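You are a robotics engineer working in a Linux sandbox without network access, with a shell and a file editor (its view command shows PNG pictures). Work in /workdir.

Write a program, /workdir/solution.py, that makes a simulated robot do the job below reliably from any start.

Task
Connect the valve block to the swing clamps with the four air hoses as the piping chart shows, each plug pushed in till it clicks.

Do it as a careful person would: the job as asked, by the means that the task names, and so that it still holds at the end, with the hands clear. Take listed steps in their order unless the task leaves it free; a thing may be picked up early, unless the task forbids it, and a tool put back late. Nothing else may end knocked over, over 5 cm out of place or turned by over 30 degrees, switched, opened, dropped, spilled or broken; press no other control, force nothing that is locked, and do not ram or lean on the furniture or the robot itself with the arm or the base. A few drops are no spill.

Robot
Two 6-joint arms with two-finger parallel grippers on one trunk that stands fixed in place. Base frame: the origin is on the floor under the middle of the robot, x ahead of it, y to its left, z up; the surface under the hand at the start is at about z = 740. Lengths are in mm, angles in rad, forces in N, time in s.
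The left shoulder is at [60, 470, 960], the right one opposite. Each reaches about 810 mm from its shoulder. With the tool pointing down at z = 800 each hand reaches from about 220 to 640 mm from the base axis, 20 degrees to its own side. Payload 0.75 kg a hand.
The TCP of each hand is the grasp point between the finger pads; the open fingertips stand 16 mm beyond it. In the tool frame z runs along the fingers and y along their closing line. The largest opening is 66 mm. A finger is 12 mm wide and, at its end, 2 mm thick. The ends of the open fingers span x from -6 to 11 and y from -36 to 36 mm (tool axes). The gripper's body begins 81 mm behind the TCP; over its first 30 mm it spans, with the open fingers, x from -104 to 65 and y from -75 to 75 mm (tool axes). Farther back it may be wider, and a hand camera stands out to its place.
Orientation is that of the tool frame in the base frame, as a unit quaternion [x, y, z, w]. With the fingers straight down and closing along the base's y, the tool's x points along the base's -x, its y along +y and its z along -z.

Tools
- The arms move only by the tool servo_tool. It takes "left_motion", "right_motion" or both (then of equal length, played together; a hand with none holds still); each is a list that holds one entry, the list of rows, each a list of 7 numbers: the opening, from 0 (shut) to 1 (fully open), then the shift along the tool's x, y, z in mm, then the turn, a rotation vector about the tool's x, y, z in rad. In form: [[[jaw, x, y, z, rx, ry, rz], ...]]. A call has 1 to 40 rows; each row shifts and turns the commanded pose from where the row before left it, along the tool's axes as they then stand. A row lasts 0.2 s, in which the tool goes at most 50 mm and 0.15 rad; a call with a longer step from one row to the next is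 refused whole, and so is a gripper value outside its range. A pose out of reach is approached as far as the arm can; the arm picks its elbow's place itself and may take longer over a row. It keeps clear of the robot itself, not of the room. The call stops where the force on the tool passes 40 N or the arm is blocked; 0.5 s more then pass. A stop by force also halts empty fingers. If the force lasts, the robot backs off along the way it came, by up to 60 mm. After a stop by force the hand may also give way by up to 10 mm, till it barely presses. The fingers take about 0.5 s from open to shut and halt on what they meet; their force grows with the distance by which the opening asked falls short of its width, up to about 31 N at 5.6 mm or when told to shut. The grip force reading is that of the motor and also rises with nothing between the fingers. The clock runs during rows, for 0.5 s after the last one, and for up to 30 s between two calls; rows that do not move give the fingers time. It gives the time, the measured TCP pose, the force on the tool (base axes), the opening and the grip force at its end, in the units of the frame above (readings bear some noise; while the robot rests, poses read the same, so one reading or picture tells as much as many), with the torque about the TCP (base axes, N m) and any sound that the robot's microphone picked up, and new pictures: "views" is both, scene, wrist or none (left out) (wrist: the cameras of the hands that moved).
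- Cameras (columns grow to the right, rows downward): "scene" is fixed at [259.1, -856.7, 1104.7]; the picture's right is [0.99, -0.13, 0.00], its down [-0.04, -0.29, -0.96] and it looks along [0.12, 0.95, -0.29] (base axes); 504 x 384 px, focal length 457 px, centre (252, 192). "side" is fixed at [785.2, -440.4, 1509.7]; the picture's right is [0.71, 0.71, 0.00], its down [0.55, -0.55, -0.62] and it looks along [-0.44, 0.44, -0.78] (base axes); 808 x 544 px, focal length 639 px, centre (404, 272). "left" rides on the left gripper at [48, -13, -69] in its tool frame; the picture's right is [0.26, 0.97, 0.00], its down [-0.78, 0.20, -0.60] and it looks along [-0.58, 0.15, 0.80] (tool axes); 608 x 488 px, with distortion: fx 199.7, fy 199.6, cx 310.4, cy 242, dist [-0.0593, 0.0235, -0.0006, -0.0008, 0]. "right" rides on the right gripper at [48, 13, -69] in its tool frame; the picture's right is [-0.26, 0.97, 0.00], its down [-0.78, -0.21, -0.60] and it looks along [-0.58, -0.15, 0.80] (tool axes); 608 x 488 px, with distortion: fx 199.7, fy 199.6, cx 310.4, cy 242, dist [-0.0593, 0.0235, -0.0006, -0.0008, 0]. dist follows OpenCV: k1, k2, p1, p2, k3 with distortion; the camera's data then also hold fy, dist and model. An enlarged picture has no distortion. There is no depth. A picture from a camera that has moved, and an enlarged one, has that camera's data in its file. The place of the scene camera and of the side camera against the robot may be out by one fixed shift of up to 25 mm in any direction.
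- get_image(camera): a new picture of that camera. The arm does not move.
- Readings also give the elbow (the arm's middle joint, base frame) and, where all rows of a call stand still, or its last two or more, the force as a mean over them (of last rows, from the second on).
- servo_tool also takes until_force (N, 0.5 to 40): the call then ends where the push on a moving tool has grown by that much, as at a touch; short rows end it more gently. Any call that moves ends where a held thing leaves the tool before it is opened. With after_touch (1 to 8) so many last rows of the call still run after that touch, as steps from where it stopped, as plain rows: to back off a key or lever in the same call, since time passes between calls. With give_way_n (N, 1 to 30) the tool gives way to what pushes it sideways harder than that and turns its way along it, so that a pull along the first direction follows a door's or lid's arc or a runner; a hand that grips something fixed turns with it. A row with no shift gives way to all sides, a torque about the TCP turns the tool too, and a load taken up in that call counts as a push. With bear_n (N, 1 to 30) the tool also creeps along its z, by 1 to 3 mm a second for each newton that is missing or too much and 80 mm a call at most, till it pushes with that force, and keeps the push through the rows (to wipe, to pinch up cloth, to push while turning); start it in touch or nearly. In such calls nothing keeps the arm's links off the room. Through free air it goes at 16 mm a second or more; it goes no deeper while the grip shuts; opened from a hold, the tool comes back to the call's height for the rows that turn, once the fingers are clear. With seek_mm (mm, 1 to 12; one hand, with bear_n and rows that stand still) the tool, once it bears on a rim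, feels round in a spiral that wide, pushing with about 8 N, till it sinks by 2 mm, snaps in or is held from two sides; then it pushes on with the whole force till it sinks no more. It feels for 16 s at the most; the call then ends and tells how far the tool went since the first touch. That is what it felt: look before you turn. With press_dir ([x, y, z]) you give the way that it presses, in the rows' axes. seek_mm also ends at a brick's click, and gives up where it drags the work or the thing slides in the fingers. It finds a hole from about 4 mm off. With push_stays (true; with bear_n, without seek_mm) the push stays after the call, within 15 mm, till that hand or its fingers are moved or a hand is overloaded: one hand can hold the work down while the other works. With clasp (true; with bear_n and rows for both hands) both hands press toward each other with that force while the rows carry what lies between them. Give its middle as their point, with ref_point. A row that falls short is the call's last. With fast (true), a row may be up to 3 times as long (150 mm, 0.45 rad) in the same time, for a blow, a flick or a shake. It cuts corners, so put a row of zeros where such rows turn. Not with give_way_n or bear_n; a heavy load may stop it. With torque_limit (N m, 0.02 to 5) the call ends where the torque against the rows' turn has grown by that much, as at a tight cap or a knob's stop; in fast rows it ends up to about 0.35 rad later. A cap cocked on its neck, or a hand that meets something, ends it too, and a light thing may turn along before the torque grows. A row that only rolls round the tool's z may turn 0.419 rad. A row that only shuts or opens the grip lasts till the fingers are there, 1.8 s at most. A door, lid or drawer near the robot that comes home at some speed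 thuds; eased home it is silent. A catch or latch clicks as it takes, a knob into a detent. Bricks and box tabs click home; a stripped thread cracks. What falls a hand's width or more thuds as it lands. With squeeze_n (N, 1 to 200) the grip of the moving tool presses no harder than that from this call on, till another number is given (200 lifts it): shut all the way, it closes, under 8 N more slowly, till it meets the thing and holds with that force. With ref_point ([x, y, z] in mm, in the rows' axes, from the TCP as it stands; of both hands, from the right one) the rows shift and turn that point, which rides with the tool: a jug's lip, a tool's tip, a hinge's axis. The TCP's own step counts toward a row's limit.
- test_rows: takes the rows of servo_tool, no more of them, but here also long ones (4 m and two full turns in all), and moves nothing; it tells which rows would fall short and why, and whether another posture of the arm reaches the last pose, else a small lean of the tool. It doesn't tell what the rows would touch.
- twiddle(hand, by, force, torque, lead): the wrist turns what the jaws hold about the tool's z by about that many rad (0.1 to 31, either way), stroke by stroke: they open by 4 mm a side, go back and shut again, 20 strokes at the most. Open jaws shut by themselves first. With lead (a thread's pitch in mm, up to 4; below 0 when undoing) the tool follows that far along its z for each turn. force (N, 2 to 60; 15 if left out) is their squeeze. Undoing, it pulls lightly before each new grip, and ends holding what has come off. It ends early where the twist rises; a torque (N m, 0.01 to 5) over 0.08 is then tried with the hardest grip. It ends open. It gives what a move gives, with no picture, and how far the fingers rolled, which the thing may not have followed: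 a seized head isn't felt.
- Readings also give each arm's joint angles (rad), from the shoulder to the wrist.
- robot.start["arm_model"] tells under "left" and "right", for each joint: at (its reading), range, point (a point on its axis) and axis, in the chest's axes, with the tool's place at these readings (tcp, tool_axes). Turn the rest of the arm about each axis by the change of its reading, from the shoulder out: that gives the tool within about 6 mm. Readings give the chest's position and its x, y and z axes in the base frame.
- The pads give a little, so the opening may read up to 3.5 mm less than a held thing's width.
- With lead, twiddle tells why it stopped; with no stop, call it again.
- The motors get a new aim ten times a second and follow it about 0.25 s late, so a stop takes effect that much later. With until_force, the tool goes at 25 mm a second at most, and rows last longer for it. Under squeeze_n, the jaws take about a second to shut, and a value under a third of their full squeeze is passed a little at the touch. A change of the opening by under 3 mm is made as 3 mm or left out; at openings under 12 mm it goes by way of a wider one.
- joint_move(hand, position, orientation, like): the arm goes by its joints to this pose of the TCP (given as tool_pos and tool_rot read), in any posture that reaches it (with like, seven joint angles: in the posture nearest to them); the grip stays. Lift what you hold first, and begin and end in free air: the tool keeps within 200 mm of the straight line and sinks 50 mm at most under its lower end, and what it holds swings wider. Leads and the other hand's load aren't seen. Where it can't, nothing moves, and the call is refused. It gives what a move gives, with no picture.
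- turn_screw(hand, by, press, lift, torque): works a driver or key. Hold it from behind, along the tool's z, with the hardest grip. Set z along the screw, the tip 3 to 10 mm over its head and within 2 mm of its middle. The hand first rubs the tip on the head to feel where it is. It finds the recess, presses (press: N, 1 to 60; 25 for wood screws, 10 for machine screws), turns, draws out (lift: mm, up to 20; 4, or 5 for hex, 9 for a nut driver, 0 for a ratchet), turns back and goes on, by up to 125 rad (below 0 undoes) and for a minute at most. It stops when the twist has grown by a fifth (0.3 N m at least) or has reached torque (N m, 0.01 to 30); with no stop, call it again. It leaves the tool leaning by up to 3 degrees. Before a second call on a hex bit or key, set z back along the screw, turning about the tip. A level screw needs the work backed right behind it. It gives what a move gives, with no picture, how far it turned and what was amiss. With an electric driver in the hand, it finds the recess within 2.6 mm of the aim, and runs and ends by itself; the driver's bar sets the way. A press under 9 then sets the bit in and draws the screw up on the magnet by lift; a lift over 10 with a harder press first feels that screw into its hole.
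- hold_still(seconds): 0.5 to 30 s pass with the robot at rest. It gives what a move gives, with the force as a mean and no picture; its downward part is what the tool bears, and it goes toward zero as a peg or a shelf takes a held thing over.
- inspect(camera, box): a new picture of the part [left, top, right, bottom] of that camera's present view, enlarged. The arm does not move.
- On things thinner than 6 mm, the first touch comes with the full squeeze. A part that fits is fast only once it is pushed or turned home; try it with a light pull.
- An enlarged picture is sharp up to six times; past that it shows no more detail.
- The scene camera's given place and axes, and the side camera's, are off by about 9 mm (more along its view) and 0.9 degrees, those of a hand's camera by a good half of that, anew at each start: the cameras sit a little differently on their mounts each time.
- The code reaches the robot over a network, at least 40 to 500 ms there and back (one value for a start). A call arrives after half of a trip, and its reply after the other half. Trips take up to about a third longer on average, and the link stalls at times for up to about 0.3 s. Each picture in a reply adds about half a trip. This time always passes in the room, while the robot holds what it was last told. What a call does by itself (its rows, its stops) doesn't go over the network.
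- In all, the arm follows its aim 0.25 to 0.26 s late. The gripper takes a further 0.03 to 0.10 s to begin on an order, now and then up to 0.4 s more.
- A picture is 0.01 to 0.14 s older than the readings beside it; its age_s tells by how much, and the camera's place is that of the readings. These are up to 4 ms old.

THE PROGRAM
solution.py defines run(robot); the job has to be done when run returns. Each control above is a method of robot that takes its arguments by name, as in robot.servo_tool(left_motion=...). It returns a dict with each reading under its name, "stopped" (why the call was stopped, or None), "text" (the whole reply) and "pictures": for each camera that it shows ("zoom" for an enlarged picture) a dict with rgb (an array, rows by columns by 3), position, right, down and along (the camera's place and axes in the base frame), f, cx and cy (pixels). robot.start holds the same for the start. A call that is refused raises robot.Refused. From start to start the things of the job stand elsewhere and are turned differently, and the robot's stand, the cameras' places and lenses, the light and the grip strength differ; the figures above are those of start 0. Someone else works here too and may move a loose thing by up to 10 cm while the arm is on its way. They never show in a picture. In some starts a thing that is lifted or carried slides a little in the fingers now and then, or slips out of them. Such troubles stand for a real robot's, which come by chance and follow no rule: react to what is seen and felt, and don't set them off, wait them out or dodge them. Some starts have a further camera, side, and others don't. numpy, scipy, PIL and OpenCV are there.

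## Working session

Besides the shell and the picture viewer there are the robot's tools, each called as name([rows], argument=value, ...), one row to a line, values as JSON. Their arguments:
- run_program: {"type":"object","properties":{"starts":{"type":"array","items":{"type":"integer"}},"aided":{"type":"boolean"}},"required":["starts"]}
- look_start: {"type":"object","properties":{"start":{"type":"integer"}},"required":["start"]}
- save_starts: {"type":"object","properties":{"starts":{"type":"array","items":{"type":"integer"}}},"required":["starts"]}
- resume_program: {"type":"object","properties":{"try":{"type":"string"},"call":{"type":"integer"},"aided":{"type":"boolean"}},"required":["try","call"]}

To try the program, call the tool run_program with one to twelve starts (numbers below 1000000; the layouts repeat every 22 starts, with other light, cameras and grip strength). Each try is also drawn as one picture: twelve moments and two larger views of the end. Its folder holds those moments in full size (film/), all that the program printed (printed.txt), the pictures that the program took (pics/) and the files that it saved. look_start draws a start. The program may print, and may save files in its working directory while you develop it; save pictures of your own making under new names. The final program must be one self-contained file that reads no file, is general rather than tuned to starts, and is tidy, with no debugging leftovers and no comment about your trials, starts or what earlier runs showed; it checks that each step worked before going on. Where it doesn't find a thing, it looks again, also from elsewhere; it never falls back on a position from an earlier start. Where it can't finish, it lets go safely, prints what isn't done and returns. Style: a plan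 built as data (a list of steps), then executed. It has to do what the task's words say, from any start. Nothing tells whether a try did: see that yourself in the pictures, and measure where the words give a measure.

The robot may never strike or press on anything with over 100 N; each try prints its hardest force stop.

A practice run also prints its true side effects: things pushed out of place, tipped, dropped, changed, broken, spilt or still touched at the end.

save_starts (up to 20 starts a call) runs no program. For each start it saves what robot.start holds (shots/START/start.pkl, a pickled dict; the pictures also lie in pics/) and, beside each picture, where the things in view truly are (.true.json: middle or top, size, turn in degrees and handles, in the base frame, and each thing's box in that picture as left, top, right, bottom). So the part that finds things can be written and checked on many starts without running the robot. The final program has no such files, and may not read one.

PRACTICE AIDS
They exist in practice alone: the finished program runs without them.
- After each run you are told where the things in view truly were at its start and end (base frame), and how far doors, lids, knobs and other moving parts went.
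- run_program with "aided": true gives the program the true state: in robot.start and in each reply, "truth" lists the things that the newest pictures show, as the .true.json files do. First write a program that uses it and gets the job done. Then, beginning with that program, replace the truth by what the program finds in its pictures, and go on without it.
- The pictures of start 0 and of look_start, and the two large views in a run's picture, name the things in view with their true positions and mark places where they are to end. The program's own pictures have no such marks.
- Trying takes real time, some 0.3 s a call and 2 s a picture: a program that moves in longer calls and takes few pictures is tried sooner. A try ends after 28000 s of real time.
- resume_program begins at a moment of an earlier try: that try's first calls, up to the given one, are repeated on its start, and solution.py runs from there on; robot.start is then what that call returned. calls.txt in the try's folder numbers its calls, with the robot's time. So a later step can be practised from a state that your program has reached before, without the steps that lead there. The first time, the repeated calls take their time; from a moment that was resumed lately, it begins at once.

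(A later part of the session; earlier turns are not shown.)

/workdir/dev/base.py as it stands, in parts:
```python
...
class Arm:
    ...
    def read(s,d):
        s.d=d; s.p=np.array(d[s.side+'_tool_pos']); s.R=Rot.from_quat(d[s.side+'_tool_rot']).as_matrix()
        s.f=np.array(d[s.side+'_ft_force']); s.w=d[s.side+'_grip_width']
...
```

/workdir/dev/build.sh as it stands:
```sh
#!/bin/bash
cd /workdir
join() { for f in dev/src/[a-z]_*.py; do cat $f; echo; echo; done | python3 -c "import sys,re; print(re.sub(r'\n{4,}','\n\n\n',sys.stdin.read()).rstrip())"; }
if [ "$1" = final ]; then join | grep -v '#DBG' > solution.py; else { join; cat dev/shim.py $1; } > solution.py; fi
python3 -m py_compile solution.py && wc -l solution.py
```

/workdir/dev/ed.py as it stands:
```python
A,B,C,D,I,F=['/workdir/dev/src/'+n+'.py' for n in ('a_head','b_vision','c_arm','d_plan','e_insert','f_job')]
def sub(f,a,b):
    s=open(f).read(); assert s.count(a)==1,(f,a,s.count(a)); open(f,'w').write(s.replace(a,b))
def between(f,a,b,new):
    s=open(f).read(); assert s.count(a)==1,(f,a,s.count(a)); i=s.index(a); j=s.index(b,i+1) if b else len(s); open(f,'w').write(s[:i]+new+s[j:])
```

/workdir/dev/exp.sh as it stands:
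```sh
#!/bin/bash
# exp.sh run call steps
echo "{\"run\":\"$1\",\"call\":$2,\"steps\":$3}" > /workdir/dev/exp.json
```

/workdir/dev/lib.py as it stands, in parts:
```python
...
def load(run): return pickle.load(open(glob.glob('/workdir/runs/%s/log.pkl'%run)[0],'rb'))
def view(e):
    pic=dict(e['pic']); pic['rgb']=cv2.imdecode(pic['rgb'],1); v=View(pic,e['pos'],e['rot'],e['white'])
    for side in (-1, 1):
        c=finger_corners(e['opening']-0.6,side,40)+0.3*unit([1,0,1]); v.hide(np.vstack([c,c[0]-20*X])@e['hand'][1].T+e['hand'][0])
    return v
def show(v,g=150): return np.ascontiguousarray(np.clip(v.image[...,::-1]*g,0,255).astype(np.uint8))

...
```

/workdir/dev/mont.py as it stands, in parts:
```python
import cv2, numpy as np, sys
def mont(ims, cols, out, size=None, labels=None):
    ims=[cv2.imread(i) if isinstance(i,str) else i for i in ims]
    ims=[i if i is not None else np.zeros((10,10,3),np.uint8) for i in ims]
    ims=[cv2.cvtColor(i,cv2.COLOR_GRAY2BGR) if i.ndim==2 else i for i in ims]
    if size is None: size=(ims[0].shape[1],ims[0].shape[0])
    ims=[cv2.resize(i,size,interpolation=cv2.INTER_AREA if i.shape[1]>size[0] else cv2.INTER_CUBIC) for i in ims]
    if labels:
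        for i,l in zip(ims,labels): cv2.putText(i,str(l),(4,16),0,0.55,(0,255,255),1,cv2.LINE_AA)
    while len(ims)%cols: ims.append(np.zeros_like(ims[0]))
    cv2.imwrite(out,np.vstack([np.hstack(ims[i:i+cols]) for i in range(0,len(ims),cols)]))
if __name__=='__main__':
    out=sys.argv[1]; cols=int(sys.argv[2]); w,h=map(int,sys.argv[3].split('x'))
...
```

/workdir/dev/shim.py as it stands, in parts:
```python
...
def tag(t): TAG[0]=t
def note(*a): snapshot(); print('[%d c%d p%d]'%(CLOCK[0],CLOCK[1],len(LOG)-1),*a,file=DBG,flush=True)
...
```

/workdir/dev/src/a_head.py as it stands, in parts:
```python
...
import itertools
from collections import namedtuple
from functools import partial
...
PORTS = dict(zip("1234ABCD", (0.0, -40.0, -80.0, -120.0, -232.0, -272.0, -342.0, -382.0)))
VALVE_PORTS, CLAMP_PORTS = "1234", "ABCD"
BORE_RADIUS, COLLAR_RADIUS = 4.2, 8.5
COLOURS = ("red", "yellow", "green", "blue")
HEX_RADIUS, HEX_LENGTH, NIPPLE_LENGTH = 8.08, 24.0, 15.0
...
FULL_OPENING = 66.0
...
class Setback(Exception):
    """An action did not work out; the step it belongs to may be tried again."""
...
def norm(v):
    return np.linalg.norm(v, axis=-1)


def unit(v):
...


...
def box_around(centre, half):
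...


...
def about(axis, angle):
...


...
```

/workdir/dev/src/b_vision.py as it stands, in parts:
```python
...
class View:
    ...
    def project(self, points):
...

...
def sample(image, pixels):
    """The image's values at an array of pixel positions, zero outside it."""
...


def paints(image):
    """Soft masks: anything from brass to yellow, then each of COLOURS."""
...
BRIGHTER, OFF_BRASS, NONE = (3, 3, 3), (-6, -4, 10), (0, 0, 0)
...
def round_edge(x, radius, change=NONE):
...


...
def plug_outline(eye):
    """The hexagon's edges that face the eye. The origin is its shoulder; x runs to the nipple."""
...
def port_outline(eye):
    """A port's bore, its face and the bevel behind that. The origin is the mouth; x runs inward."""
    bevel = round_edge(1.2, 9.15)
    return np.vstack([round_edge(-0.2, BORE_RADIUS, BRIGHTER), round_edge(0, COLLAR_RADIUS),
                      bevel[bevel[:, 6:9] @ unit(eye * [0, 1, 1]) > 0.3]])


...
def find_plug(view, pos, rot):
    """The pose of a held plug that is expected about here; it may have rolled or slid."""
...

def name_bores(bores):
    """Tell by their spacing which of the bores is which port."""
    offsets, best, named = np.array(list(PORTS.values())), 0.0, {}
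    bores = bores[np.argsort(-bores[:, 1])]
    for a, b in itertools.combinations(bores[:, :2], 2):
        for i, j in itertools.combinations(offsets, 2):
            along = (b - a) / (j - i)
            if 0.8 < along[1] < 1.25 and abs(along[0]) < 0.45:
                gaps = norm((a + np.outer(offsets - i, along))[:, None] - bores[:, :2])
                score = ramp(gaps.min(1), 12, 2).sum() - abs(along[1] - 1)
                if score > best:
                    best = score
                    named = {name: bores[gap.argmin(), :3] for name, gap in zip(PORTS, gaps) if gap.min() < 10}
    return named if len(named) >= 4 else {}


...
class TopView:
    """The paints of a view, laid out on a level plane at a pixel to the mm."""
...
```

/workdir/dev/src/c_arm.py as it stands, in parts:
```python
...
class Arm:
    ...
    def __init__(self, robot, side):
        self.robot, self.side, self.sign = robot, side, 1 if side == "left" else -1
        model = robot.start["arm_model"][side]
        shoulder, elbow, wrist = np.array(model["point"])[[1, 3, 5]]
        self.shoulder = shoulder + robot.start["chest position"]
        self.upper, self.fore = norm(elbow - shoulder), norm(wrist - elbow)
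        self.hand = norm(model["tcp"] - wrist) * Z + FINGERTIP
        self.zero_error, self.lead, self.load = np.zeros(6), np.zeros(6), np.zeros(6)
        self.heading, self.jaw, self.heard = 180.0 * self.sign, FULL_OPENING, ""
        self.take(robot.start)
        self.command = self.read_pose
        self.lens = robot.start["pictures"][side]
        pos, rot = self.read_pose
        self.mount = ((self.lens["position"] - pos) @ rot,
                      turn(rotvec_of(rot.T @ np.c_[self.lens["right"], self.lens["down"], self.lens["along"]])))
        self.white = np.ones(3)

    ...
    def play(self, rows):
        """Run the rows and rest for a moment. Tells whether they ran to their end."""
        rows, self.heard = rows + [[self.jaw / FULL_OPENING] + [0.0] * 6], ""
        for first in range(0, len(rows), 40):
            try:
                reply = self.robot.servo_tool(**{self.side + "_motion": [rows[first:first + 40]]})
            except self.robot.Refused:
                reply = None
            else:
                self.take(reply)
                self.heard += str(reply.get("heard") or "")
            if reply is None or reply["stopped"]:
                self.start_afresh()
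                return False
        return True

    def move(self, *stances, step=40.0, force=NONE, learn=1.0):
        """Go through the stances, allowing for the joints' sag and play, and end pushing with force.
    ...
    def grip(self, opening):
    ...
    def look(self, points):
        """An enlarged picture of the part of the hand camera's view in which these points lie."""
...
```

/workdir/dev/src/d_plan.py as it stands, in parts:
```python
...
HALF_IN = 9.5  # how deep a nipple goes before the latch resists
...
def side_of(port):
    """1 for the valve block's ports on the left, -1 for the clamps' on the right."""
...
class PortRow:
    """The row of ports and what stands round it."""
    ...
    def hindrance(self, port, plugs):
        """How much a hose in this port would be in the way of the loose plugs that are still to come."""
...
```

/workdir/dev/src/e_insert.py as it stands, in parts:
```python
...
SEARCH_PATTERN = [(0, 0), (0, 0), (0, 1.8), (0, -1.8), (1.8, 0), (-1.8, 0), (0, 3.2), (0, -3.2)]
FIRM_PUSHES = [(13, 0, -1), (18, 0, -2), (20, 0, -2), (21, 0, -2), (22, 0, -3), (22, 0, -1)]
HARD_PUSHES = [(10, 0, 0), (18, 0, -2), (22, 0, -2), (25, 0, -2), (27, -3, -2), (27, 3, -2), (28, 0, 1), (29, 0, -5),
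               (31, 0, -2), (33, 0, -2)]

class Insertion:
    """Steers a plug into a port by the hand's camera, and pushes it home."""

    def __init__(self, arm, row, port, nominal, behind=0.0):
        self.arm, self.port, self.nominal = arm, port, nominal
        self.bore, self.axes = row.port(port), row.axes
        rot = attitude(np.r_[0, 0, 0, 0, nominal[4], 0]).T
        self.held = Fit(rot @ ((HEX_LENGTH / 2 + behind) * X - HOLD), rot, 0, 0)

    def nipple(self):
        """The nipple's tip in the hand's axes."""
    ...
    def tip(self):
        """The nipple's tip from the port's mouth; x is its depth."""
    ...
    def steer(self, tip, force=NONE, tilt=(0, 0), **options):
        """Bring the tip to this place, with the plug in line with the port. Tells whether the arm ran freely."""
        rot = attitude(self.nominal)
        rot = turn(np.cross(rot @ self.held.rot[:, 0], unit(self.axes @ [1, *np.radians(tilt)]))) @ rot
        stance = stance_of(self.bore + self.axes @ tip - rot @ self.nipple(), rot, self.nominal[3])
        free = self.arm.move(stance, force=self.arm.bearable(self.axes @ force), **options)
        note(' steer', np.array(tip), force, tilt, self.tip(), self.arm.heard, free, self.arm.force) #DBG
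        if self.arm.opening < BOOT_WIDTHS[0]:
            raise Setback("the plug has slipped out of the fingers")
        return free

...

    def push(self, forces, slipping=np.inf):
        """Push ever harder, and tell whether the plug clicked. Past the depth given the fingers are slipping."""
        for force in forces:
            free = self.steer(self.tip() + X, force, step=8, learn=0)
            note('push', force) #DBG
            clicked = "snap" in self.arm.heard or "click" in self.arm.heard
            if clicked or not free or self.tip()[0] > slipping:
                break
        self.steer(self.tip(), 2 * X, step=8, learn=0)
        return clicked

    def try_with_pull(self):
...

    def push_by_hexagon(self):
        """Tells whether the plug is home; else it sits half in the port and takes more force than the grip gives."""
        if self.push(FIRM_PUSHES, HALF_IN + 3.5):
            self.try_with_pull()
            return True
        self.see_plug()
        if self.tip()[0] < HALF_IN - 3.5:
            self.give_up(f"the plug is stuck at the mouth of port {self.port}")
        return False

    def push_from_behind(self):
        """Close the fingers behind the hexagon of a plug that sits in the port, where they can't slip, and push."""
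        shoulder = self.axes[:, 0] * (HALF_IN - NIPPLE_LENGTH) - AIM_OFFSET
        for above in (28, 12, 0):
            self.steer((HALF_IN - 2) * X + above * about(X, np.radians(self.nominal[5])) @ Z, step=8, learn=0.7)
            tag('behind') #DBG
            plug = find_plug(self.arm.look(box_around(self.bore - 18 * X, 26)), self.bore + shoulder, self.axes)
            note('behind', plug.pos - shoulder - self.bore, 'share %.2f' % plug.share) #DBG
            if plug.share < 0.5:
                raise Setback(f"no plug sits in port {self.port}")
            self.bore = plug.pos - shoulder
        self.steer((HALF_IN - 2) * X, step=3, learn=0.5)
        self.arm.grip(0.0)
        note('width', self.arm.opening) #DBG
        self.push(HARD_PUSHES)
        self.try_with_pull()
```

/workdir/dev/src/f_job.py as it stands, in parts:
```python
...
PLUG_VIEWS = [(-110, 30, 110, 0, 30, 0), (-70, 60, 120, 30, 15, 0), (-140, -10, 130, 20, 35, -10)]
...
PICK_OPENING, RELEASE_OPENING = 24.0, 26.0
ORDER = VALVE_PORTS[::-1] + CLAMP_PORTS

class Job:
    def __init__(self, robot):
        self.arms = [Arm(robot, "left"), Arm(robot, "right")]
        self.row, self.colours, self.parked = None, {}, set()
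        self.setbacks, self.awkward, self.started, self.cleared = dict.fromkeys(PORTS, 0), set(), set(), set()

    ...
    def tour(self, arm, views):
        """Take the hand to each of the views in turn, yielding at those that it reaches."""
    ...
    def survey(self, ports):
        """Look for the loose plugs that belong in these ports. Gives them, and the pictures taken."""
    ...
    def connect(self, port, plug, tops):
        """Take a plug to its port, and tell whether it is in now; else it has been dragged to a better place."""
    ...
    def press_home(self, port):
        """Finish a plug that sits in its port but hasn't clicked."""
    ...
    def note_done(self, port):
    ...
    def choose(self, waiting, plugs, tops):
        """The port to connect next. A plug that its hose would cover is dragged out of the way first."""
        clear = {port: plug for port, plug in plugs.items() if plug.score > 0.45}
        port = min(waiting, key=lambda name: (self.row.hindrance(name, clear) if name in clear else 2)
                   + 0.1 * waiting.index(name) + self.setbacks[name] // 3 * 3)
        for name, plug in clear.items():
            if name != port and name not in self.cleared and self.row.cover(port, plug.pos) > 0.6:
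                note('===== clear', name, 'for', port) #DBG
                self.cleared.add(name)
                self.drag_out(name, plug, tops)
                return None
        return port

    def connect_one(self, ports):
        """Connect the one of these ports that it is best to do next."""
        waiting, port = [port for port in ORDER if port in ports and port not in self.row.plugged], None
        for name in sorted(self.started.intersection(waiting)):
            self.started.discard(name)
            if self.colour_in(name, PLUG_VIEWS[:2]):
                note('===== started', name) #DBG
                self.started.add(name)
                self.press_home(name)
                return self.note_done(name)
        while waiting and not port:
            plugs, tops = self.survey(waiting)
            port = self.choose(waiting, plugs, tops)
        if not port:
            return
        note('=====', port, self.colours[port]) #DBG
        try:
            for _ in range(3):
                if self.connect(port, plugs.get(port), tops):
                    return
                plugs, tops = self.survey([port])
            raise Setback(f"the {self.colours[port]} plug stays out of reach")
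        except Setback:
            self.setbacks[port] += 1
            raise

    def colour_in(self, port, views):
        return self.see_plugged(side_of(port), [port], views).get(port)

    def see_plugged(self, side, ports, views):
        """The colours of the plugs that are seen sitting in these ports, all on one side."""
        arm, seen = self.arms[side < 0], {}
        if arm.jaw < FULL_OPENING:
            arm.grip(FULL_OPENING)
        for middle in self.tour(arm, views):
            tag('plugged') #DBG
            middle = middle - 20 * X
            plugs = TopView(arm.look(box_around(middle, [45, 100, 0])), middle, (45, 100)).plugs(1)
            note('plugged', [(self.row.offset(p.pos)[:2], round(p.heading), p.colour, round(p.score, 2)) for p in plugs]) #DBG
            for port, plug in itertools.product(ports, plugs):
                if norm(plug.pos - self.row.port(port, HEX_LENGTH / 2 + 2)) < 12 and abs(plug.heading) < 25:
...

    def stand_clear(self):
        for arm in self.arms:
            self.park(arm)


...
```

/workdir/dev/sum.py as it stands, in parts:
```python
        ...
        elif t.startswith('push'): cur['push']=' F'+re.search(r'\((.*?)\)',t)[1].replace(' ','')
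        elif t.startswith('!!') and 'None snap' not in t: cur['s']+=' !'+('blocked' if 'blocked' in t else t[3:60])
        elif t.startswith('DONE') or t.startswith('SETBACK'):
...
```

```bash
cd /workdir; for s in 4 6 7 8 9 10; do echo $s $(grep -o "left_grip_force: [0-9.]*" runs/032_start$s/replies.txt | cut -d' ' -f2 | sort -n | tail -30 | head -1) $(grep -o "right_grip_force: [0-9.]*" runs/032_start$s/replies.txt | cut -d' ' -f2 | sort -n | tail -30 | head -1); done;  for s in 1 2 3 5; do echo $s $(grep -o "left_grip_force: [0-9.]*" runs/026_start$s/replies.txt | cut -d' ' -f2 | sort -n | tail -30 | head -1); done; dev/exp.sh 032_start10 221 '[[23,0,1],[23,0,4],[23,0,7],[23,0,0],[23,-4,0],[23,-8,0],[23,0,0,0,3],[23,0,0,0,-3],[23,0,0,3,0],[23,0,0,-3,0],[23,0,-6]]'
```

```text
4 28.0 28.0
6 31.0 31.0
7 33.1 33.1
8 33.1 33.0
9 33.0 33.1
10 33.1 33.1
1
2
3
5grep: runs/026_start1/replies.txt: No such file or directory
grep: runs/026_start2/replies.txt: No such file or directory
grep: runs/026_start3/replies.txt: No such file or directory
grep: runs/026_start5/replies.txt: No such file or directory
```

resume_program(try="032_start10", call=221)

```text
start 10: the program ran to its end; ended at 369 s after 7 calls; force stops 0; side effects: air green hose a is still touched; picture: runs/036_start10/film.png
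truly, at the start (base frame, mm): red air hose middle [378.0, -67.0, 743.0]; red hose plug middle [429.0, 173.0, 747.0], turned 42.0 degrees; red hose plug middle [328.0, -307.0, 747.0], turned 22.0 degrees; blue air hose middle [303.0, -212.0, 743.0]; blue hose plug middle [298.0, 33.0, 747.0], turned 25.0 degrees; blue hose plug middle [311.0, -458.0, 747.0], turned 50.0 degrees; yellow air hose middle [422.0, -185.0, 743.0]; yellow hose plug middle [429.0, 61.0, 747.0], turned 47.0 degrees; yellow hose plug middle [420.0, -430.0, 747.0], turned 133.0 degrees; green air hose middle [247.0, -44.0, 743.0]; green hose plug middle [244.0, 201.0, 747.0], turned 153.0 degrees; green hose plug middle [251.0, -290.0, 747.0], turned 155.0 degrees; piping chart middle [705.0, -25.0, 873.0], turned -103.0 degrees
truly, at the end (base frame, mm): red air hose middle [378.0, -67.0, 743.0]; red hose plug middle [429.0, 173.0, 747.0], turned 54.0 degrees; red hose plug middle [328.0, -307.0, 747.0], turned 57.0 degrees; blue air hose middle [303.0, -212.0, 743.0]; blue hose plug middle [298.0, 33.0, 747.0], turned 29.0 degrees; yellow air hose middle [327.0, -168.0, 755.0]; yellow hose plug middle [435.0, -45.0, 785.0], turned -88.0 degrees; yellow hose plug middle [422.0, -355.0, 748.0], turned -138.0 degrees; green air hose middle [257.0, -164.0, 754.0]; green hose plug middle [435.0, -84.0, 785.0], turned -91.0 degrees; green hose plug middle [258.0, -356.0, 747.0], turned -140.0 degrees; piping chart middle [705.0, -25.0, 873.0], turned -103.0 degrees
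tip [10.4  3.   0.5]
[23, 0, 1] [11.   3.5  0.3] [-31.1 -12.6  -1.1]  
[23, 0, 4] [11.1  3.5  0.2] [-28.6  -7.7   0. ]  
[23, 0, 7] [11.2  3.3  0.4] [-27.7  -6.8  -2.5]  
[23, 0, 0] [11.3  3.2  0.3] [-23.9  -3.3   3. ]  
[23, -4, 0] [11.4  3.1  0.1] [-27.2  -4.3   2.6]  
[23, -8, 0] [11.4  3.1 -0.1] [-25.3  -5.1   2.4]  
[23, 0, 0, 0, 3] [15.4  2.2  2. ] [-26.5  -4.1   4.1] snap
```

```bash
cd /workdir; dev/exp.sh 032_start9 154 '[[23,0,1],[23,0,4],[23,0,7],[23,0,0],[23,4,0],[23,8,0],[23,0,0,0,3],[23,0,0,0,-3],[23,0,0,3,0],[23,0,0,-3,0],[23,0,-6]]'
```

```text
(no output)
```

resume_program(try="032_start9", call=154)

```text
start 9: the program ran to its end; ended at 230 s after 4 calls; force stops 0; side effects: air red hose a is still touched; picture: runs/037_start9/film.png
truly, at the start (base frame, mm): red air hose middle [431.0, -30.0, 743.0]; red hose plug middle [453.0, 215.0, 747.0], turned 49.0 degrees; red hose plug middle [411.0, -274.0, 747.0], turned 29.0 degrees; blue air hose middle [318.0, 19.0, 743.0]; blue hose plug middle [370.0, 252.0, 747.0], turned 22.0 degrees; blue hose plug middle [255.0, -217.0, 747.0], turned 59.0 degrees; yellow air hose middle [364.0, -76.0, 746.0]; yellow hose plug middle [310.0, 159.0, 747.0], turned 24.0 degrees; yellow hose plug middle [338.0, -314.0, 747.0], turned 162.0 degrees; green air hose middle [345.0, -180.0, 744.0]; green hose plug middle [299.0, 59.0, 747.0], turned -83.0 degrees; green hose plug middle [375.0, -419.0, 747.0], turned 163.0 degrees
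truly, at the end (base frame, mm): red air hose middle [377.0, -55.0, 753.0]; red hose plug middle [435.0, 84.0, 785.0], turned 90.0 degrees; red hose plug middle [417.0, -283.0, 747.0], turned -13.0 degrees; blue air hose middle [318.0, 19.0, 743.0]; blue hose plug middle [370.0, 252.0, 747.0], turned 12.0 degrees; blue hose plug middle [255.0, -217.0, 747.0], turned -30.0 degrees; yellow air hose middle [354.0, -82.0, 746.0]; yellow hose plug middle [309.0, 159.0, 747.0], turned 13.0 degrees; yellow hose plug middle [337.0, -318.0, 747.0], turned 161.0 degrees; green air hose middle [350.0, -184.0, 752.0]; green hose plug middle [435.0, -35.0, 785.0], turned -85.0 degrees; green hose plug middle [377.0, -414.0, 747.0], turned 175.0 degrees; piping chart middle [724.0, -79.0, 873.0], turned -78.0 degrees
tip [11.4 -0.9 -2.3]
[23, 0, 1] [11.6 -0.9 -2.4] [-25.6   6.7   3.2]  
[23, 0, 4] [11.8 -1.4 -2.5] [-26.8   2.9   2. ]  
[23, 0, 7] [12.  -1.2 -2.5] [-26.1   5.7  -0.3]  
[23, 0, 0] [15.7 -1.3 -1.2] [-23.8   4.9   3.3] snap
```

```bash
cd /workdir; cat dev/lib.py; cat dev/t16.py; cat dev/show.py
```

```text
import sys,glob,pickle,json,time; sys.path.insert(0,'/workdir/dev')
for _f in sorted(glob.glob('/workdir/dev/src/[a-z]_*.py')): exec(compile(open(_f).read(),_f,'exec'))
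from mont import mont
np.set_printoptions(precision=2,suppress=True,linewidth=170)
def load(run): return pickle.load(open(glob.glob('/workdir/runs/%s/log.pkl'%run)[0],'rb'))
def view(e):
    pic=dict(e['pic']); pic['rgb']=cv2.imdecode(pic['rgb'],1); v=View(pic,e['pos'],e['rot'],e['white'])
    for side in (-1, 1):
        c=finger_corners(e['opening']-0.6,side,40)+0.3*unit([1,0,1]); v.hide(np.vstack([c,c[0]-20*X])@e['hand'][1].T+e['hand'][0])
    return v
def show(v,g=150): return np.ascontiguousarray(np.clip(v.image[...,::-1]*g,0,255).astype(np.uint8))

def drawn(*a): pass
def note(*a): print(*a)
def tag(t): pass
# refit all logged insert pictures, tracking from the nominal hold
exec(open('/workdir/dev/lib.py').read())
out=[]
for d in sorted(glob.glob('runs/%s*'%sys.argv[1])):
    L=load(d.split('/')[-1]); held=None
    for i,e in enumerate(L):
        if e['tag']!='insert': held=None; continue
        hp,hr=e['hand']; first=held is None
        if first:
            pitch=round(stance_of(hp,hr,0)[4]/5)*5; rot=attitude(np.r_[0,0,0,0,pitch,0]).T; held=(rot@(12*X-HOLD),rot)
        f=find_plug(view(e),hp+hr@held[0],hr@held[1]); new=((f.pos-hp)@hr,hr.T@f.rot)
        tip=lambda h:h[0]+15*h[1][:,0]
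        out.append((d[-6:],i,first,norm(tip(new)-tip(held)),f.share)); held=new
J=np.array([o[3] for o in out if not o[2]]); S=np.array([o[4] for o in out])
print(len(out),'jump',np.percentile(J,[50,90,99,100]),'share',np.percentile(S,[0,1,10,50]))
print([(o[0],o[1],round(o[3],1),round(o[4],2)) for o in out if (not o[2] and o[3]>1.5) or o[4]<0.6])
# show.py run idx... : montage of logged pictures with marks
exec(open('/workdir/dev/lib.py').read())
args=sys.argv[1:]; cols=3; size=(430,345); marks=True
if args[0].startswith('-c'): cols=int(args.pop(0)[2:]); size=(1290//cols,1035//cols)
if args[0]=='-n': args.pop(0); marks=False
ims=[];labs=[]
for a in args:
    if '_' in a: L=load(a); name=a.split('start')[-1]; continue
    r=[int(x) for x in a.split('-')]
    for i in range(r[0],r[-1]+1):
        e=L[i]; im=show(view(e),170)
        for m in e.get('marks',[]) if marks else []:
            for p in m: cv2.circle(im,tuple(np.clip(p*8,-1e5,1e5).astype(int).tolist()),8,(255,0,255),-1,cv2.LINE_AA,3)
        ims.append(im); labs.append('%s:%d %s %s'%(name,i,e['tag'],e['side'][0]))
mont(ims,cols,'/workdir/v/a.png',size,labs)
```

```bash
cd /workdir; cat > /tmp/e.py <<'EOF'
exec(open('/workdir/dev/ed.py').read())
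sub(A,"BORE_RADIUS, COLLAR_RADIUS = 4.2, 8.5","BORE_RADIUS, FACE_RADIUS, COLLAR_RADIUS, COLLAR_LENGTH = 4.2, 8.5, 9.15, 14.0")
sub(B,'''    bevel = round_edge(1.2, 9.15)
    return np.vstack([round_edge(-0.2, BORE_RADIUS, BRIGHTER), round_edge(0, COLLAR_RADIUS),''','''    bevel = round_edge(1.2, COLLAR_RADIUS)
    return np.vstack([round_edge(-0.2, BORE_RADIUS, BRIGHTER), round_edge(0, FACE_RADIUS),''')
sub(B,'''def name_bores(bores):''','''def bare_nipple(view, shoulder):
    """The gap between a plug's shoulder and its port, from where the brass nut behind the port's collar begins."""
    depths, top = np.arange(7, 32, 0.25), COLLAR_RADIUS * unit((view.pos - shoulder) * [0, 1, 1])
    points = shoulder + np.multiply.outer(depths, X)[:, None] + about(X, np.linspace(-0.5, 0.5, 9)) @ top
    brass = paints(sample(view.image, view.project(points)))[..., 0].mean(1) > 0.5
    return depths[brass.argmax()] - COLLAR_LENGTH if brass.any() else np.inf


def name_bores(bores):''')
EOF
python3 /tmp/e.py; cat > dev/t17.py <<'EOF'
exec(open('/workdir/dev/lib.py').read())
for d in sorted(glob.glob('runs/032*')):
    L=load(d.split('/')[-1]); S=pickle.load(open(d+'/states.pkl','rb')); row=PortRow(np.zeros(3)); vars(row).update(S[max(k for k in S if k!='start')]['row'])
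    out={}
    for i,e in enumerate(L):
        if e['tag'] not in('seated','behind','plugged'): continue
        v=view(e)
        for port in PORTS:
            p=row.port(port)
            if e['tag']=='plugged':
                if (port in VALVE_PORTS)!=(e['side']=='left'): continue
            elif abs(p[1]-e['hand'][0][1])>20: continue
            f=find_plug(v,p-2*X,row.axes)
            out.setdefault(e['tag'],[]).append('%s:%.1f(%.2f)'%(port,bare_nipple(v,f.pos),f.share))
    print(d[-7:]); [print('  ',k,' '.join(v)) for k,v in out.items()]
EOF
python3 dev/t17.py
```

```text
start10
   seated 3:-2.8(0.69) 4:5.0(0.87) 2:-1.2(0.95) 1:-2.8(0.73) A:-1.0(0.74) B:-1.0(0.81) D:-2.2(0.66) C:-1.0(0.68)
   behind 4:3.0(0.79) 4:3.2(0.80) 4:2.8(0.87)
   plugged A:-3.0(0.91) B:-2.8(0.61) C:-2.5(0.86) D:-3.2(0.88) 1:-3.0(0.87) 2:-3.5(0.87) 3:-3.2(0.88) 4:5.2(0.94)
_start4
   seated 3:-2.0(0.71) 4:-3.0(0.67) 2:-2.0(0.71) 1:-2.5(0.84) A:-2.0(0.79) B:-0.8(0.76) D:-1.0(0.64) C:-0.5(0.81)
   plugged A:-3.0(0.91) B:-1.2(0.73) C:-3.0(0.78) D:-1.5(0.87) 1:-2.8(0.79) 2:-3.2(0.75) 3:-3.0(0.88) 4:-2.8(0.82)
_start6
   seated 4:-2.8(0.75) 1:-2.5(0.71) 3:-3.0(0.70) 2:-2.2(0.70) A:-1.2(0.79) B:-2.0(0.79) D:-0.5(0.77) C:-0.8(0.73)
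   plugged A:-3.2(0.85) B:-2.8(0.81) C:-0.5(0.89) D:-0.2(0.80) 1:-2.8(0.84) 2:-3.2(0.84) 3:-3.0(0.75) 4:-2.8(0.89)
_start7
   seated 4:-1.5(0.75) 3:-0.8(0.71) 1:-1.2(0.78) 2:-1.8(0.78) A:-2.0(0.72) B:-2.0(0.70) C:-2.2(0.61) D:-1.0(0.82)
   plugged A:-3.5(0.97) B:-2.5(0.87) C:-3.0(0.89) D:-3.5(0.78) 1:-2.8(0.86) 2:-3.0(0.85) 3:-2.8(0.71) 4:-2.8(0.92)
_start8
   seated 4:-2.2(0.79) 1:-2.5(0.76) 2:-1.8(0.74) 3:-2.2(0.85) A:-2.0(0.76) B:-2.0(0.71) D:-2.5(0.64) C:-0.8(0.82)
   behind 3:-2.0(0.89) 3:-2.0(0.87) 3:-2.0(0.86)
   plugged A:-3.0(0.92) B:-3.0(0.85) C:-0.5(0.84) D:-3.0(0.87) 1:-2.8(0.93) 2:-2.8(0.84) 3:-3.5(0.83) 4:-2.5(0.90)
_start9
   seated 4:-2.8(0.59) 1:1.5(0.97) 3:-2.8(0.66) 2:-2.8(0.58) B:-1.8(0.68) A:-2.5(0.69) C:-1.8(0.74) D:0.0(0.83)
   behind 1:2.8(0.97) 1:2.8(0.97) 1:2.8(0.95)
   plugged A:-2.8(0.90) B:-2.5(0.81) C:-3.0(0.62) D:0.0(0.84) 1:2.0(0.94) 2:-3.0(0.79) 3:-3.0(0.64) 4:-2.8(0.79)
```

```bash
cd /workdir; cat > dev/t18.py <<'EOF'
exec(open('/workdir/dev/lib.py').read())
ims=[];labs=[]
for run,side,ports in (('032_start10','left','34'),('032_start9','left','12'),('032_start6','right','ACD'),('032_start9','right','CD')):
    L=load(run); S=pickle.load(open('runs/'+run+'/states.pkl','rb')); row=PortRow(np.zeros(3)); vars(row).update(S[max(k for k in S if k!='start')]['row'])
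    e=[e for e in L if e['tag']=='plugged' and e['side']==side][0]; v=view(e)
    for port in ports:
        p=row.port(port); f=find_plug(v,p-2*X,row.axes); im=cv2.resize(show(v,170),None,fx=3,fy=3,interpolation=cv2.INTER_CUBIC)
        E=plug_outline((v.pos-f.pos)@f.rot); 
        for q in v.project(E[:,:3]@f.rot.T+f.pos): cv2.circle(im,tuple(((q+.5)*3).astype(int).tolist()),1,(255,0,255),-1)
        top=COLLAR_RADIUS*unit((v.pos-f.pos)*[0,1,1]); g=bare_nipple(v,f.pos)
        for q in v.project(f.pos+(g+COLLAR_LENGTH)*X+about(X,np.linspace(-.5,.5,9))@top): cv2.circle(im,tuple(((q+.5)*3).astype(int).tolist()),2,(0,255,0),-1)
        c=(v.project(p-5*X)*3).astype(int); ims.append(cv2.getRectSubPix(im,(430,345),c.astype(float).tolist())); labs.append('%s %.1f %s'%(port,g,np.round(f.pos-p,1)))
mont(ims,3,'/workdir/v/a.png',(430,345),labs)
EOF
python3 dev/t18.py
```

```text
(no output)
```

View /workdir/v/a.png

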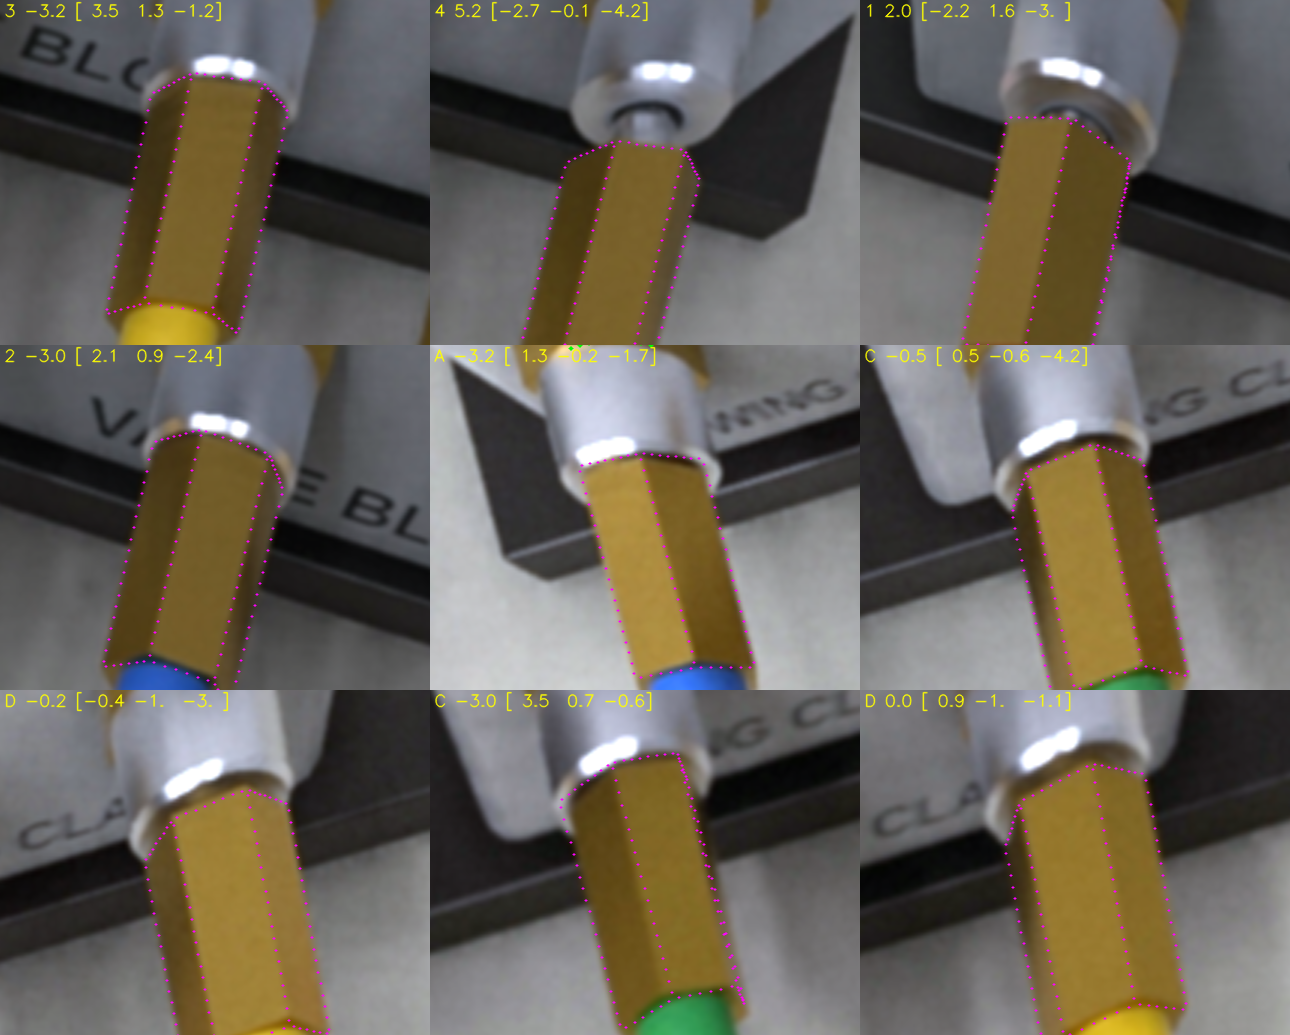

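```bash
cd /workdir; for x in "9 D" "6 D" "6 C" "4 B" "8 C" "4 A" "6 A"; do set -- $x; echo "== $x"; grep -B8 "DONE $2" runs/032_start$1/dbg.txt | grep steer | cut -c1-140; done
```

```text
== 9 D
[634 c430 p103]  steer [11.3  0.   1.4] (21, 0, -2) [10.6 -0.1  1.4]  True [-23.5  -3.6   1.1]
[635 c431 p103]  steer [11.6 -0.1  1.4] (22, 0, -3) [14.7  0.   1.8] snap True [-22.1  -2.6   0. ]
[637 c432 p103]  steer [14.7  0.   1.8] [2. 0. 0.] [14.2  0.7  2. ]  True [-3.9 -2.5  2.9]
[639 c433 p103]  steer [12.2  0.7  2. ] [-6. -0. -0.] [12.4  0.8  2. ]  True [13.5  4.  -7.1]
[640 c434 p103]  steer [12.4  0.8  2. ] (0, 0, 0) [12.2  0.4  2. ]  True [ 1.6 -1.3 -6.4]
== 6 D
[454 c358 p89]  steer [9.8 0.7 0.7] (18, 0, -2) [10.4  0.8  0.5]  True [-23.6  -4.4   1.2]
[455 c359 p89]  steer [11.4  0.8  0.5] (20, 0, -2) [14.6  1.   1.5] snap True [-21.   -3.7  -1.4]
[456 c360 p89]  steer [14.6  1.   1.5] [2. 0. 0.] [14.6  0.5  1.6]  True [-4.3 -2.   2.4]
[458 c361 p89]  steer [12.6  0.5  1.6] [-6. -0. -0.] [13.   0.3  1.8]  True [13.8  4.2 -6.6]
[459 c362 p89]  steer [13.   0.3  1.8] (0, 0, 0) [13.   0.5  1.7]  True [-3.  -2.3  1.7]
== 6 C
[500 c398 p99]  steer [ 6.3  0.3 -0.3] (13, 0, -1) [9.4 0.6 0. ]  True [-14.4  -2.4   0.4]
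[501 c399 p99]  steer [10.4  0.6  0. ] (18, 0, -2) [14.8  0.4  0.2] snap True [-19.2  -2.5  -0.5]
[503 c400 p99]  steer [14.8  0.4  0.2] [2. 0. 0.] [14.7 -0.   0.3]  True [-5.7 -3.5  2.5]
[504 c401 p99]  steer [12.7 -0.   0.3] [-6. -0. -0.] [13.4 -0.1  0.5]  True [14.6  3.5 -6.8]
[506 c402 p99]  steer [13.4 -0.1  0.5] (0, 0, 0) [13.3  0.1  0.4]  True [ 0.5 -1.3 -5.9]
== 4 B
[414 c334 p80]  steer [10.9  0.1  0.5] (20, 0, -2) [10.5  0.4  0.4]  True [-25.8  -3.9   2.1]
[415 c335 p80]  steer [11.5  0.4  0.4] (21, 0, -2) [14.3  0.3  0.5] snap True [-22.5  -0.7   0.4]
[417 c336 p80]  steer [14.3  0.3  0.5] [2. 0. 0.] [13.9  0.1  0.8]  True [-7.3 -5.   3.9]
[418 c337 p80]  steer [11.9  0.1  0.8] [-6. -0. -0.] [13.   0.1  1.1]  True [14.4  6.3 -5.5]
[420 c338 p80]  steer [13.   0.1  1.1] (0, 0, 0) [12.8  0.1  1. ]  True [-1.3  0.8 -7.2]
== 8 C
[583 c414 p98]  steer [ 6.6 -0.2  0.2] (13, 0, -1) [ 9.2 -0.2  0.8]  True [-16.3  -3.6   0.1]
[585 c415 p98]  steer [10.2 -0.2  0.8] (18, 0, -2) [14.2 -0.4  0.7] snap True [-17.1  -1.7  -3. ]
[587 c416 p98]  steer [14.2 -0.4  0.7] [2. 0. 0.] [14.4 -0.5  0.7]  True [-6.1 -5.   1.2]
[588 c417 p98]  steer [12.4 -0.5  0.7] [-6. -0. -0.] [13.7 -0.6  1.1]  True [14.1  5.3 -6.6]
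[590 c418 p98]  steer [13.7 -0.6  1.1] (0, 0, 0) [13.6 -0.4  1.1]  True [ 1.9 -0.4 -8. ]
== 4 A
[361 c290 p70]  steer [ 9.7 -0.2  0.4] (18, 0, -2) [10.3  0.3  0. ]  True [-23.  -4.   0.]
[362 c291 p70]  steer [11.3  0.3  0. ] (20, 0, -2) [15.   0.3 -0.1] snap True [-22.7  -3.8  -0.6]
[364 c292 p70]  steer [15.   0.3 -0.1] [2. 0. 0.] [14.8  0.1  0.1]  True [-9.6 -6.8  4.3]
[366 c293 p70]  steer [12.8  0.1  0.1] [-6. -0. -0.] [14.4  0.1  0.7]  True [13.8  5.8 -4.7]
[367 c294 p70]  steer [14.4  0.1  0.7] (0, 0, 0) [14.3  0.3  0.5]  True [-1.5 -0.7 -5.4]
== 6 A
[356 c277 p69]  steer [10.2  0.5  0.3] (18, 0, -2) [10.4  0.7 -0. ]  True [-21.8  -3.6   0.9]
[357 c278 p69]  steer [11.4  0.7 -0. ] (20, 0, -2) [14.6  0.9  0.4] snap True [-23.   -5.1  -0.4]
[359 c279 p69]  steer [14.6  0.9  0.4] [2. 0. 0.] [14.5  0.2  0.5]  True [-7.4 -5.8  1.6]
[361 c280 p69]  steer [12.5  0.2  0.5] [-6. -0. -0.] [13.9 -0.5  0.6]  True [13.9  6.5 -5. ]
[362 c281 p69]  steer [13.9 -0.5  0.6] (0, 0, 0) [13.7  0.   0.6]  True [ 4.7  6.5 -1.9]
```

```bash
cd /workdir; cat > /tmp/e.py <<'EOF'
exec(open('/workdir/dev/ed.py').read())
sub(A,"4.2, 8.5, 9.15, 14.0","4.2, 8.5, 9.15, 13.0")
sub(C,'self.heading, self.jaw, self.heard = 180.0 * self.sign, FULL_OPENING, ""','self.heading, self.jaw, self.clicks = 180.0 * self.sign, FULL_OPENING, 0')
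sub(C,'rows, self.heard = rows + [[self.jaw / FULL_OPENING] + [0.0] * 6], ""','rows = rows + [[self.jaw / FULL_OPENING] + [0.0] * 6]')
sub(C,'''                self.heard += str(reply.get("heard") or "")''','''                self.clicks += any(sound in str(reply.get("heard")) for sound in ("snap", "click"))''')
sub(I,"self.arm.heard, free","self.arm.clicks, free")
between(I,"FIRM_PUSHES = ","\n\nclass Insertion",'''# Under a steady push the plug is rocked free: by forces along y and z, and by tilts toward y and z
ROCKING = [(0, -1, 0, 0), (0, 4, 0, 0), (0, 0, 0, 3), (0, 0, 0, -3), (0, 6, 0, 0), (0, -3, 0, 0), (0, 0, 3, 0),
           (0, 0, -3, 0), (4, 0, 0, 0), (-4, 0, 0, 0)]
''')
between(I,"    def push(self, forces","    def push_by_hexagon",'''    def push(self, rising, steady, slipping=np.inf):
        """Push with the rising forces, rock the plug under the steady ones, and tell whether it has clicked home.

        Past the depth given as slipping, only the fingers move.
        """
        clicks = self.arm.clicks
        for force, (y, z, *tilt) in [*itertools.product(rising, ROCKING[:1]), *itertools.product(steady, ROCKING)]:
            free = self.steer(self.tip() + X, (force, y, z), tilt, step=8, learn=0)
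            note('push', (force, y, z, *tilt)) #DBG
            if self.arm.clicks > clicks or not free or self.tip()[0] > slipping:
                break
        self.steer(self.tip(), 2 * X, step=8, learn=0)
        return self.arm.clicks > clicks and self.holds()

    def holds(self):
        """Try the plug with a light pull, and press it to its stop again."""
        depth = self.tip()[0]
        self.steer(self.tip() - X, -2 * X, step=5, learn=0)
        drawn_out = depth - self.tip()[0]
        self.steer(self.tip() + X, 15 * X, step=5, learn=0)
        self.steer(self.tip(), 2 * X, step=5, learn=0)
        note('pull %.1f' % drawn_out) #DBG
        tag('seated'); self.arm.look(box_around(self.bore - 10 * X, 20)) #DBG
        return drawn_out < 2.5

''')
sub(I,'''        if self.push(FIRM_PUSHES, HALF_IN + 3.5):
            self.try_with_pull()
            return True
''','''        if self.push((13, 18), (20, 21.5), NIPPLE_LENGTH + 1):
            return True
''')
sub(I,'''        self.push(HARD_PUSHES)
        self.try_with_pull()''','''        if not self.push((10, 18), (22, 25)):
            raise Setback(f"the plug does not click home in port {self.port}")''')
between(F,"    def connect_one(self, ports):","    def stand_clear",'''    def connect_one(self, ports):
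        """Connect the one of these ports that it is best to do next."""
        waiting, port = [port for port in ORDER if port in ports and port not in self.row.plugged], None
        if not waiting:
            return
        fewest = min(self.setbacks[name] // 3 for name in waiting)
        waiting = [name for name in waiting if self.setbacks[name] // 3 == fewest]
        try:
            for port in self.started.intersection(waiting):
                if self.take_up(port):
                    return
            port = None
            while not port:
                plugs, tops = self.survey(waiting)
                port = self.choose(waiting, plugs, tops)
            note('=====', port, self.colours[port]) #DBG
            for _ in range(3):
                if self.connect(port, plugs.get(port), tops):
                    return
                plugs, tops = self.survey([port])
            raise Setback(f"the {self.colours[port]} plug stays out of reach")
        except Setback:
            self.setbacks[port] += 1
            raise

    def take_up(self, port):
        """Finish a port at which work was broken off. Tells whether its plug was still in it."""
        gaps = self.see_plugged([port])
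        self.started.discard(port)
        if port in gaps:
            note('===== started', port) #DBG
            self.started.add(port)
            if gaps[port] > SEATED:
                self.press_home(port)
            self.note_done(port)
        return port in gaps

    def see_plugged(self, ports):
        """For those of these ports on one side that are seen to hold their plug, how far it stands out."""
        arm, gaps = self.arms[side_of(ports[0]) < 0], {}
        if arm.jaw < FULL_OPENING:
            arm.grip(FULL_OPENING)
        for middle in self.tour(arm, PLUG_VIEWS):
            tag('plugged') #DBG
            view = arm.look(box_around(middle - 20 * X, [45, 100, 0]))
            for port, plug in itertools.product(ports, TopView(view, middle - 20 * X, (45, 100)).plugs(1)):
                in_port = norm(plug.pos - self.row.port(port, HEX_LENGTH / 2 + 2)) < 12 and abs(plug.heading) < 25
                if in_port and plug.colour == self.colours[port]:
                    fit = find_plug(view, plug.pos + HEX_LENGTH / 2 * X, self.row.axes)
                    gaps[port] = min(bare_nipple(view, fit.pos), gaps.get(port, np.inf))
            note('plugged', gaps) #DBG
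            if all(gaps.get(port, np.inf) <= SEATED for port in ports):
                break
        return gaps

    def check(self, ports):
        """See that each port holds the plug that the chart names, right home. One that doesn't is done again."""
        done = [port for port in ports if port in self.row.plugged]
        gaps = self.see_plugged(done) if done else {}
        for port in done:
            if gaps.get(port, np.inf) > SEATED:
                print(f"port {port} does not show its {self.colours[port]} plug pushed home")
                note('SETBACK check a b', port) #DBG
                self.row.plugged.discard(port)
                self.started.add(port)

''')
sub(F,"min(waiting, key=lambda name: (self.row.hindrance(name, clear) if name in clear else 2)\n                   + 0.1 * waiting.index(name) + self.setbacks[name] // 3 * 3)","min(waiting, key=lambda name: (self.row.hindrance(name, clear) if name in clear else 2) + 0.1 * waiting.index(name))")
sub(F,"self.setbacks, self.awkward, self.started, self.cleared = dict.fromkeys(PORTS, 0), set(), set(), set()","self.setbacks, self.awkward, self.started, self.cleared = Counter(), set(), set(), set()")
sub(A,"from collections import namedtuple","from collections import Counter, namedtuple")
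sub(F,"ORDER = VALVE","SEATED = 1.8  # the widest gap between a port and a plug that is home\nORDER = VALVE")
sub('/workdir/dev/sum.py',"        elif t.startswith('!!')","        elif t.startswith('pull'): cur['push']+=' pull'+t[5:]\n        elif t.startswith('plugged') and len(sys.argv)<3: print('  ',t.replace('np.float64',''))\n        elif t.startswith('!!')")
EOF
python3 /tmp/e.py; dev/build.sh
```

```text
1422 solution.py
```

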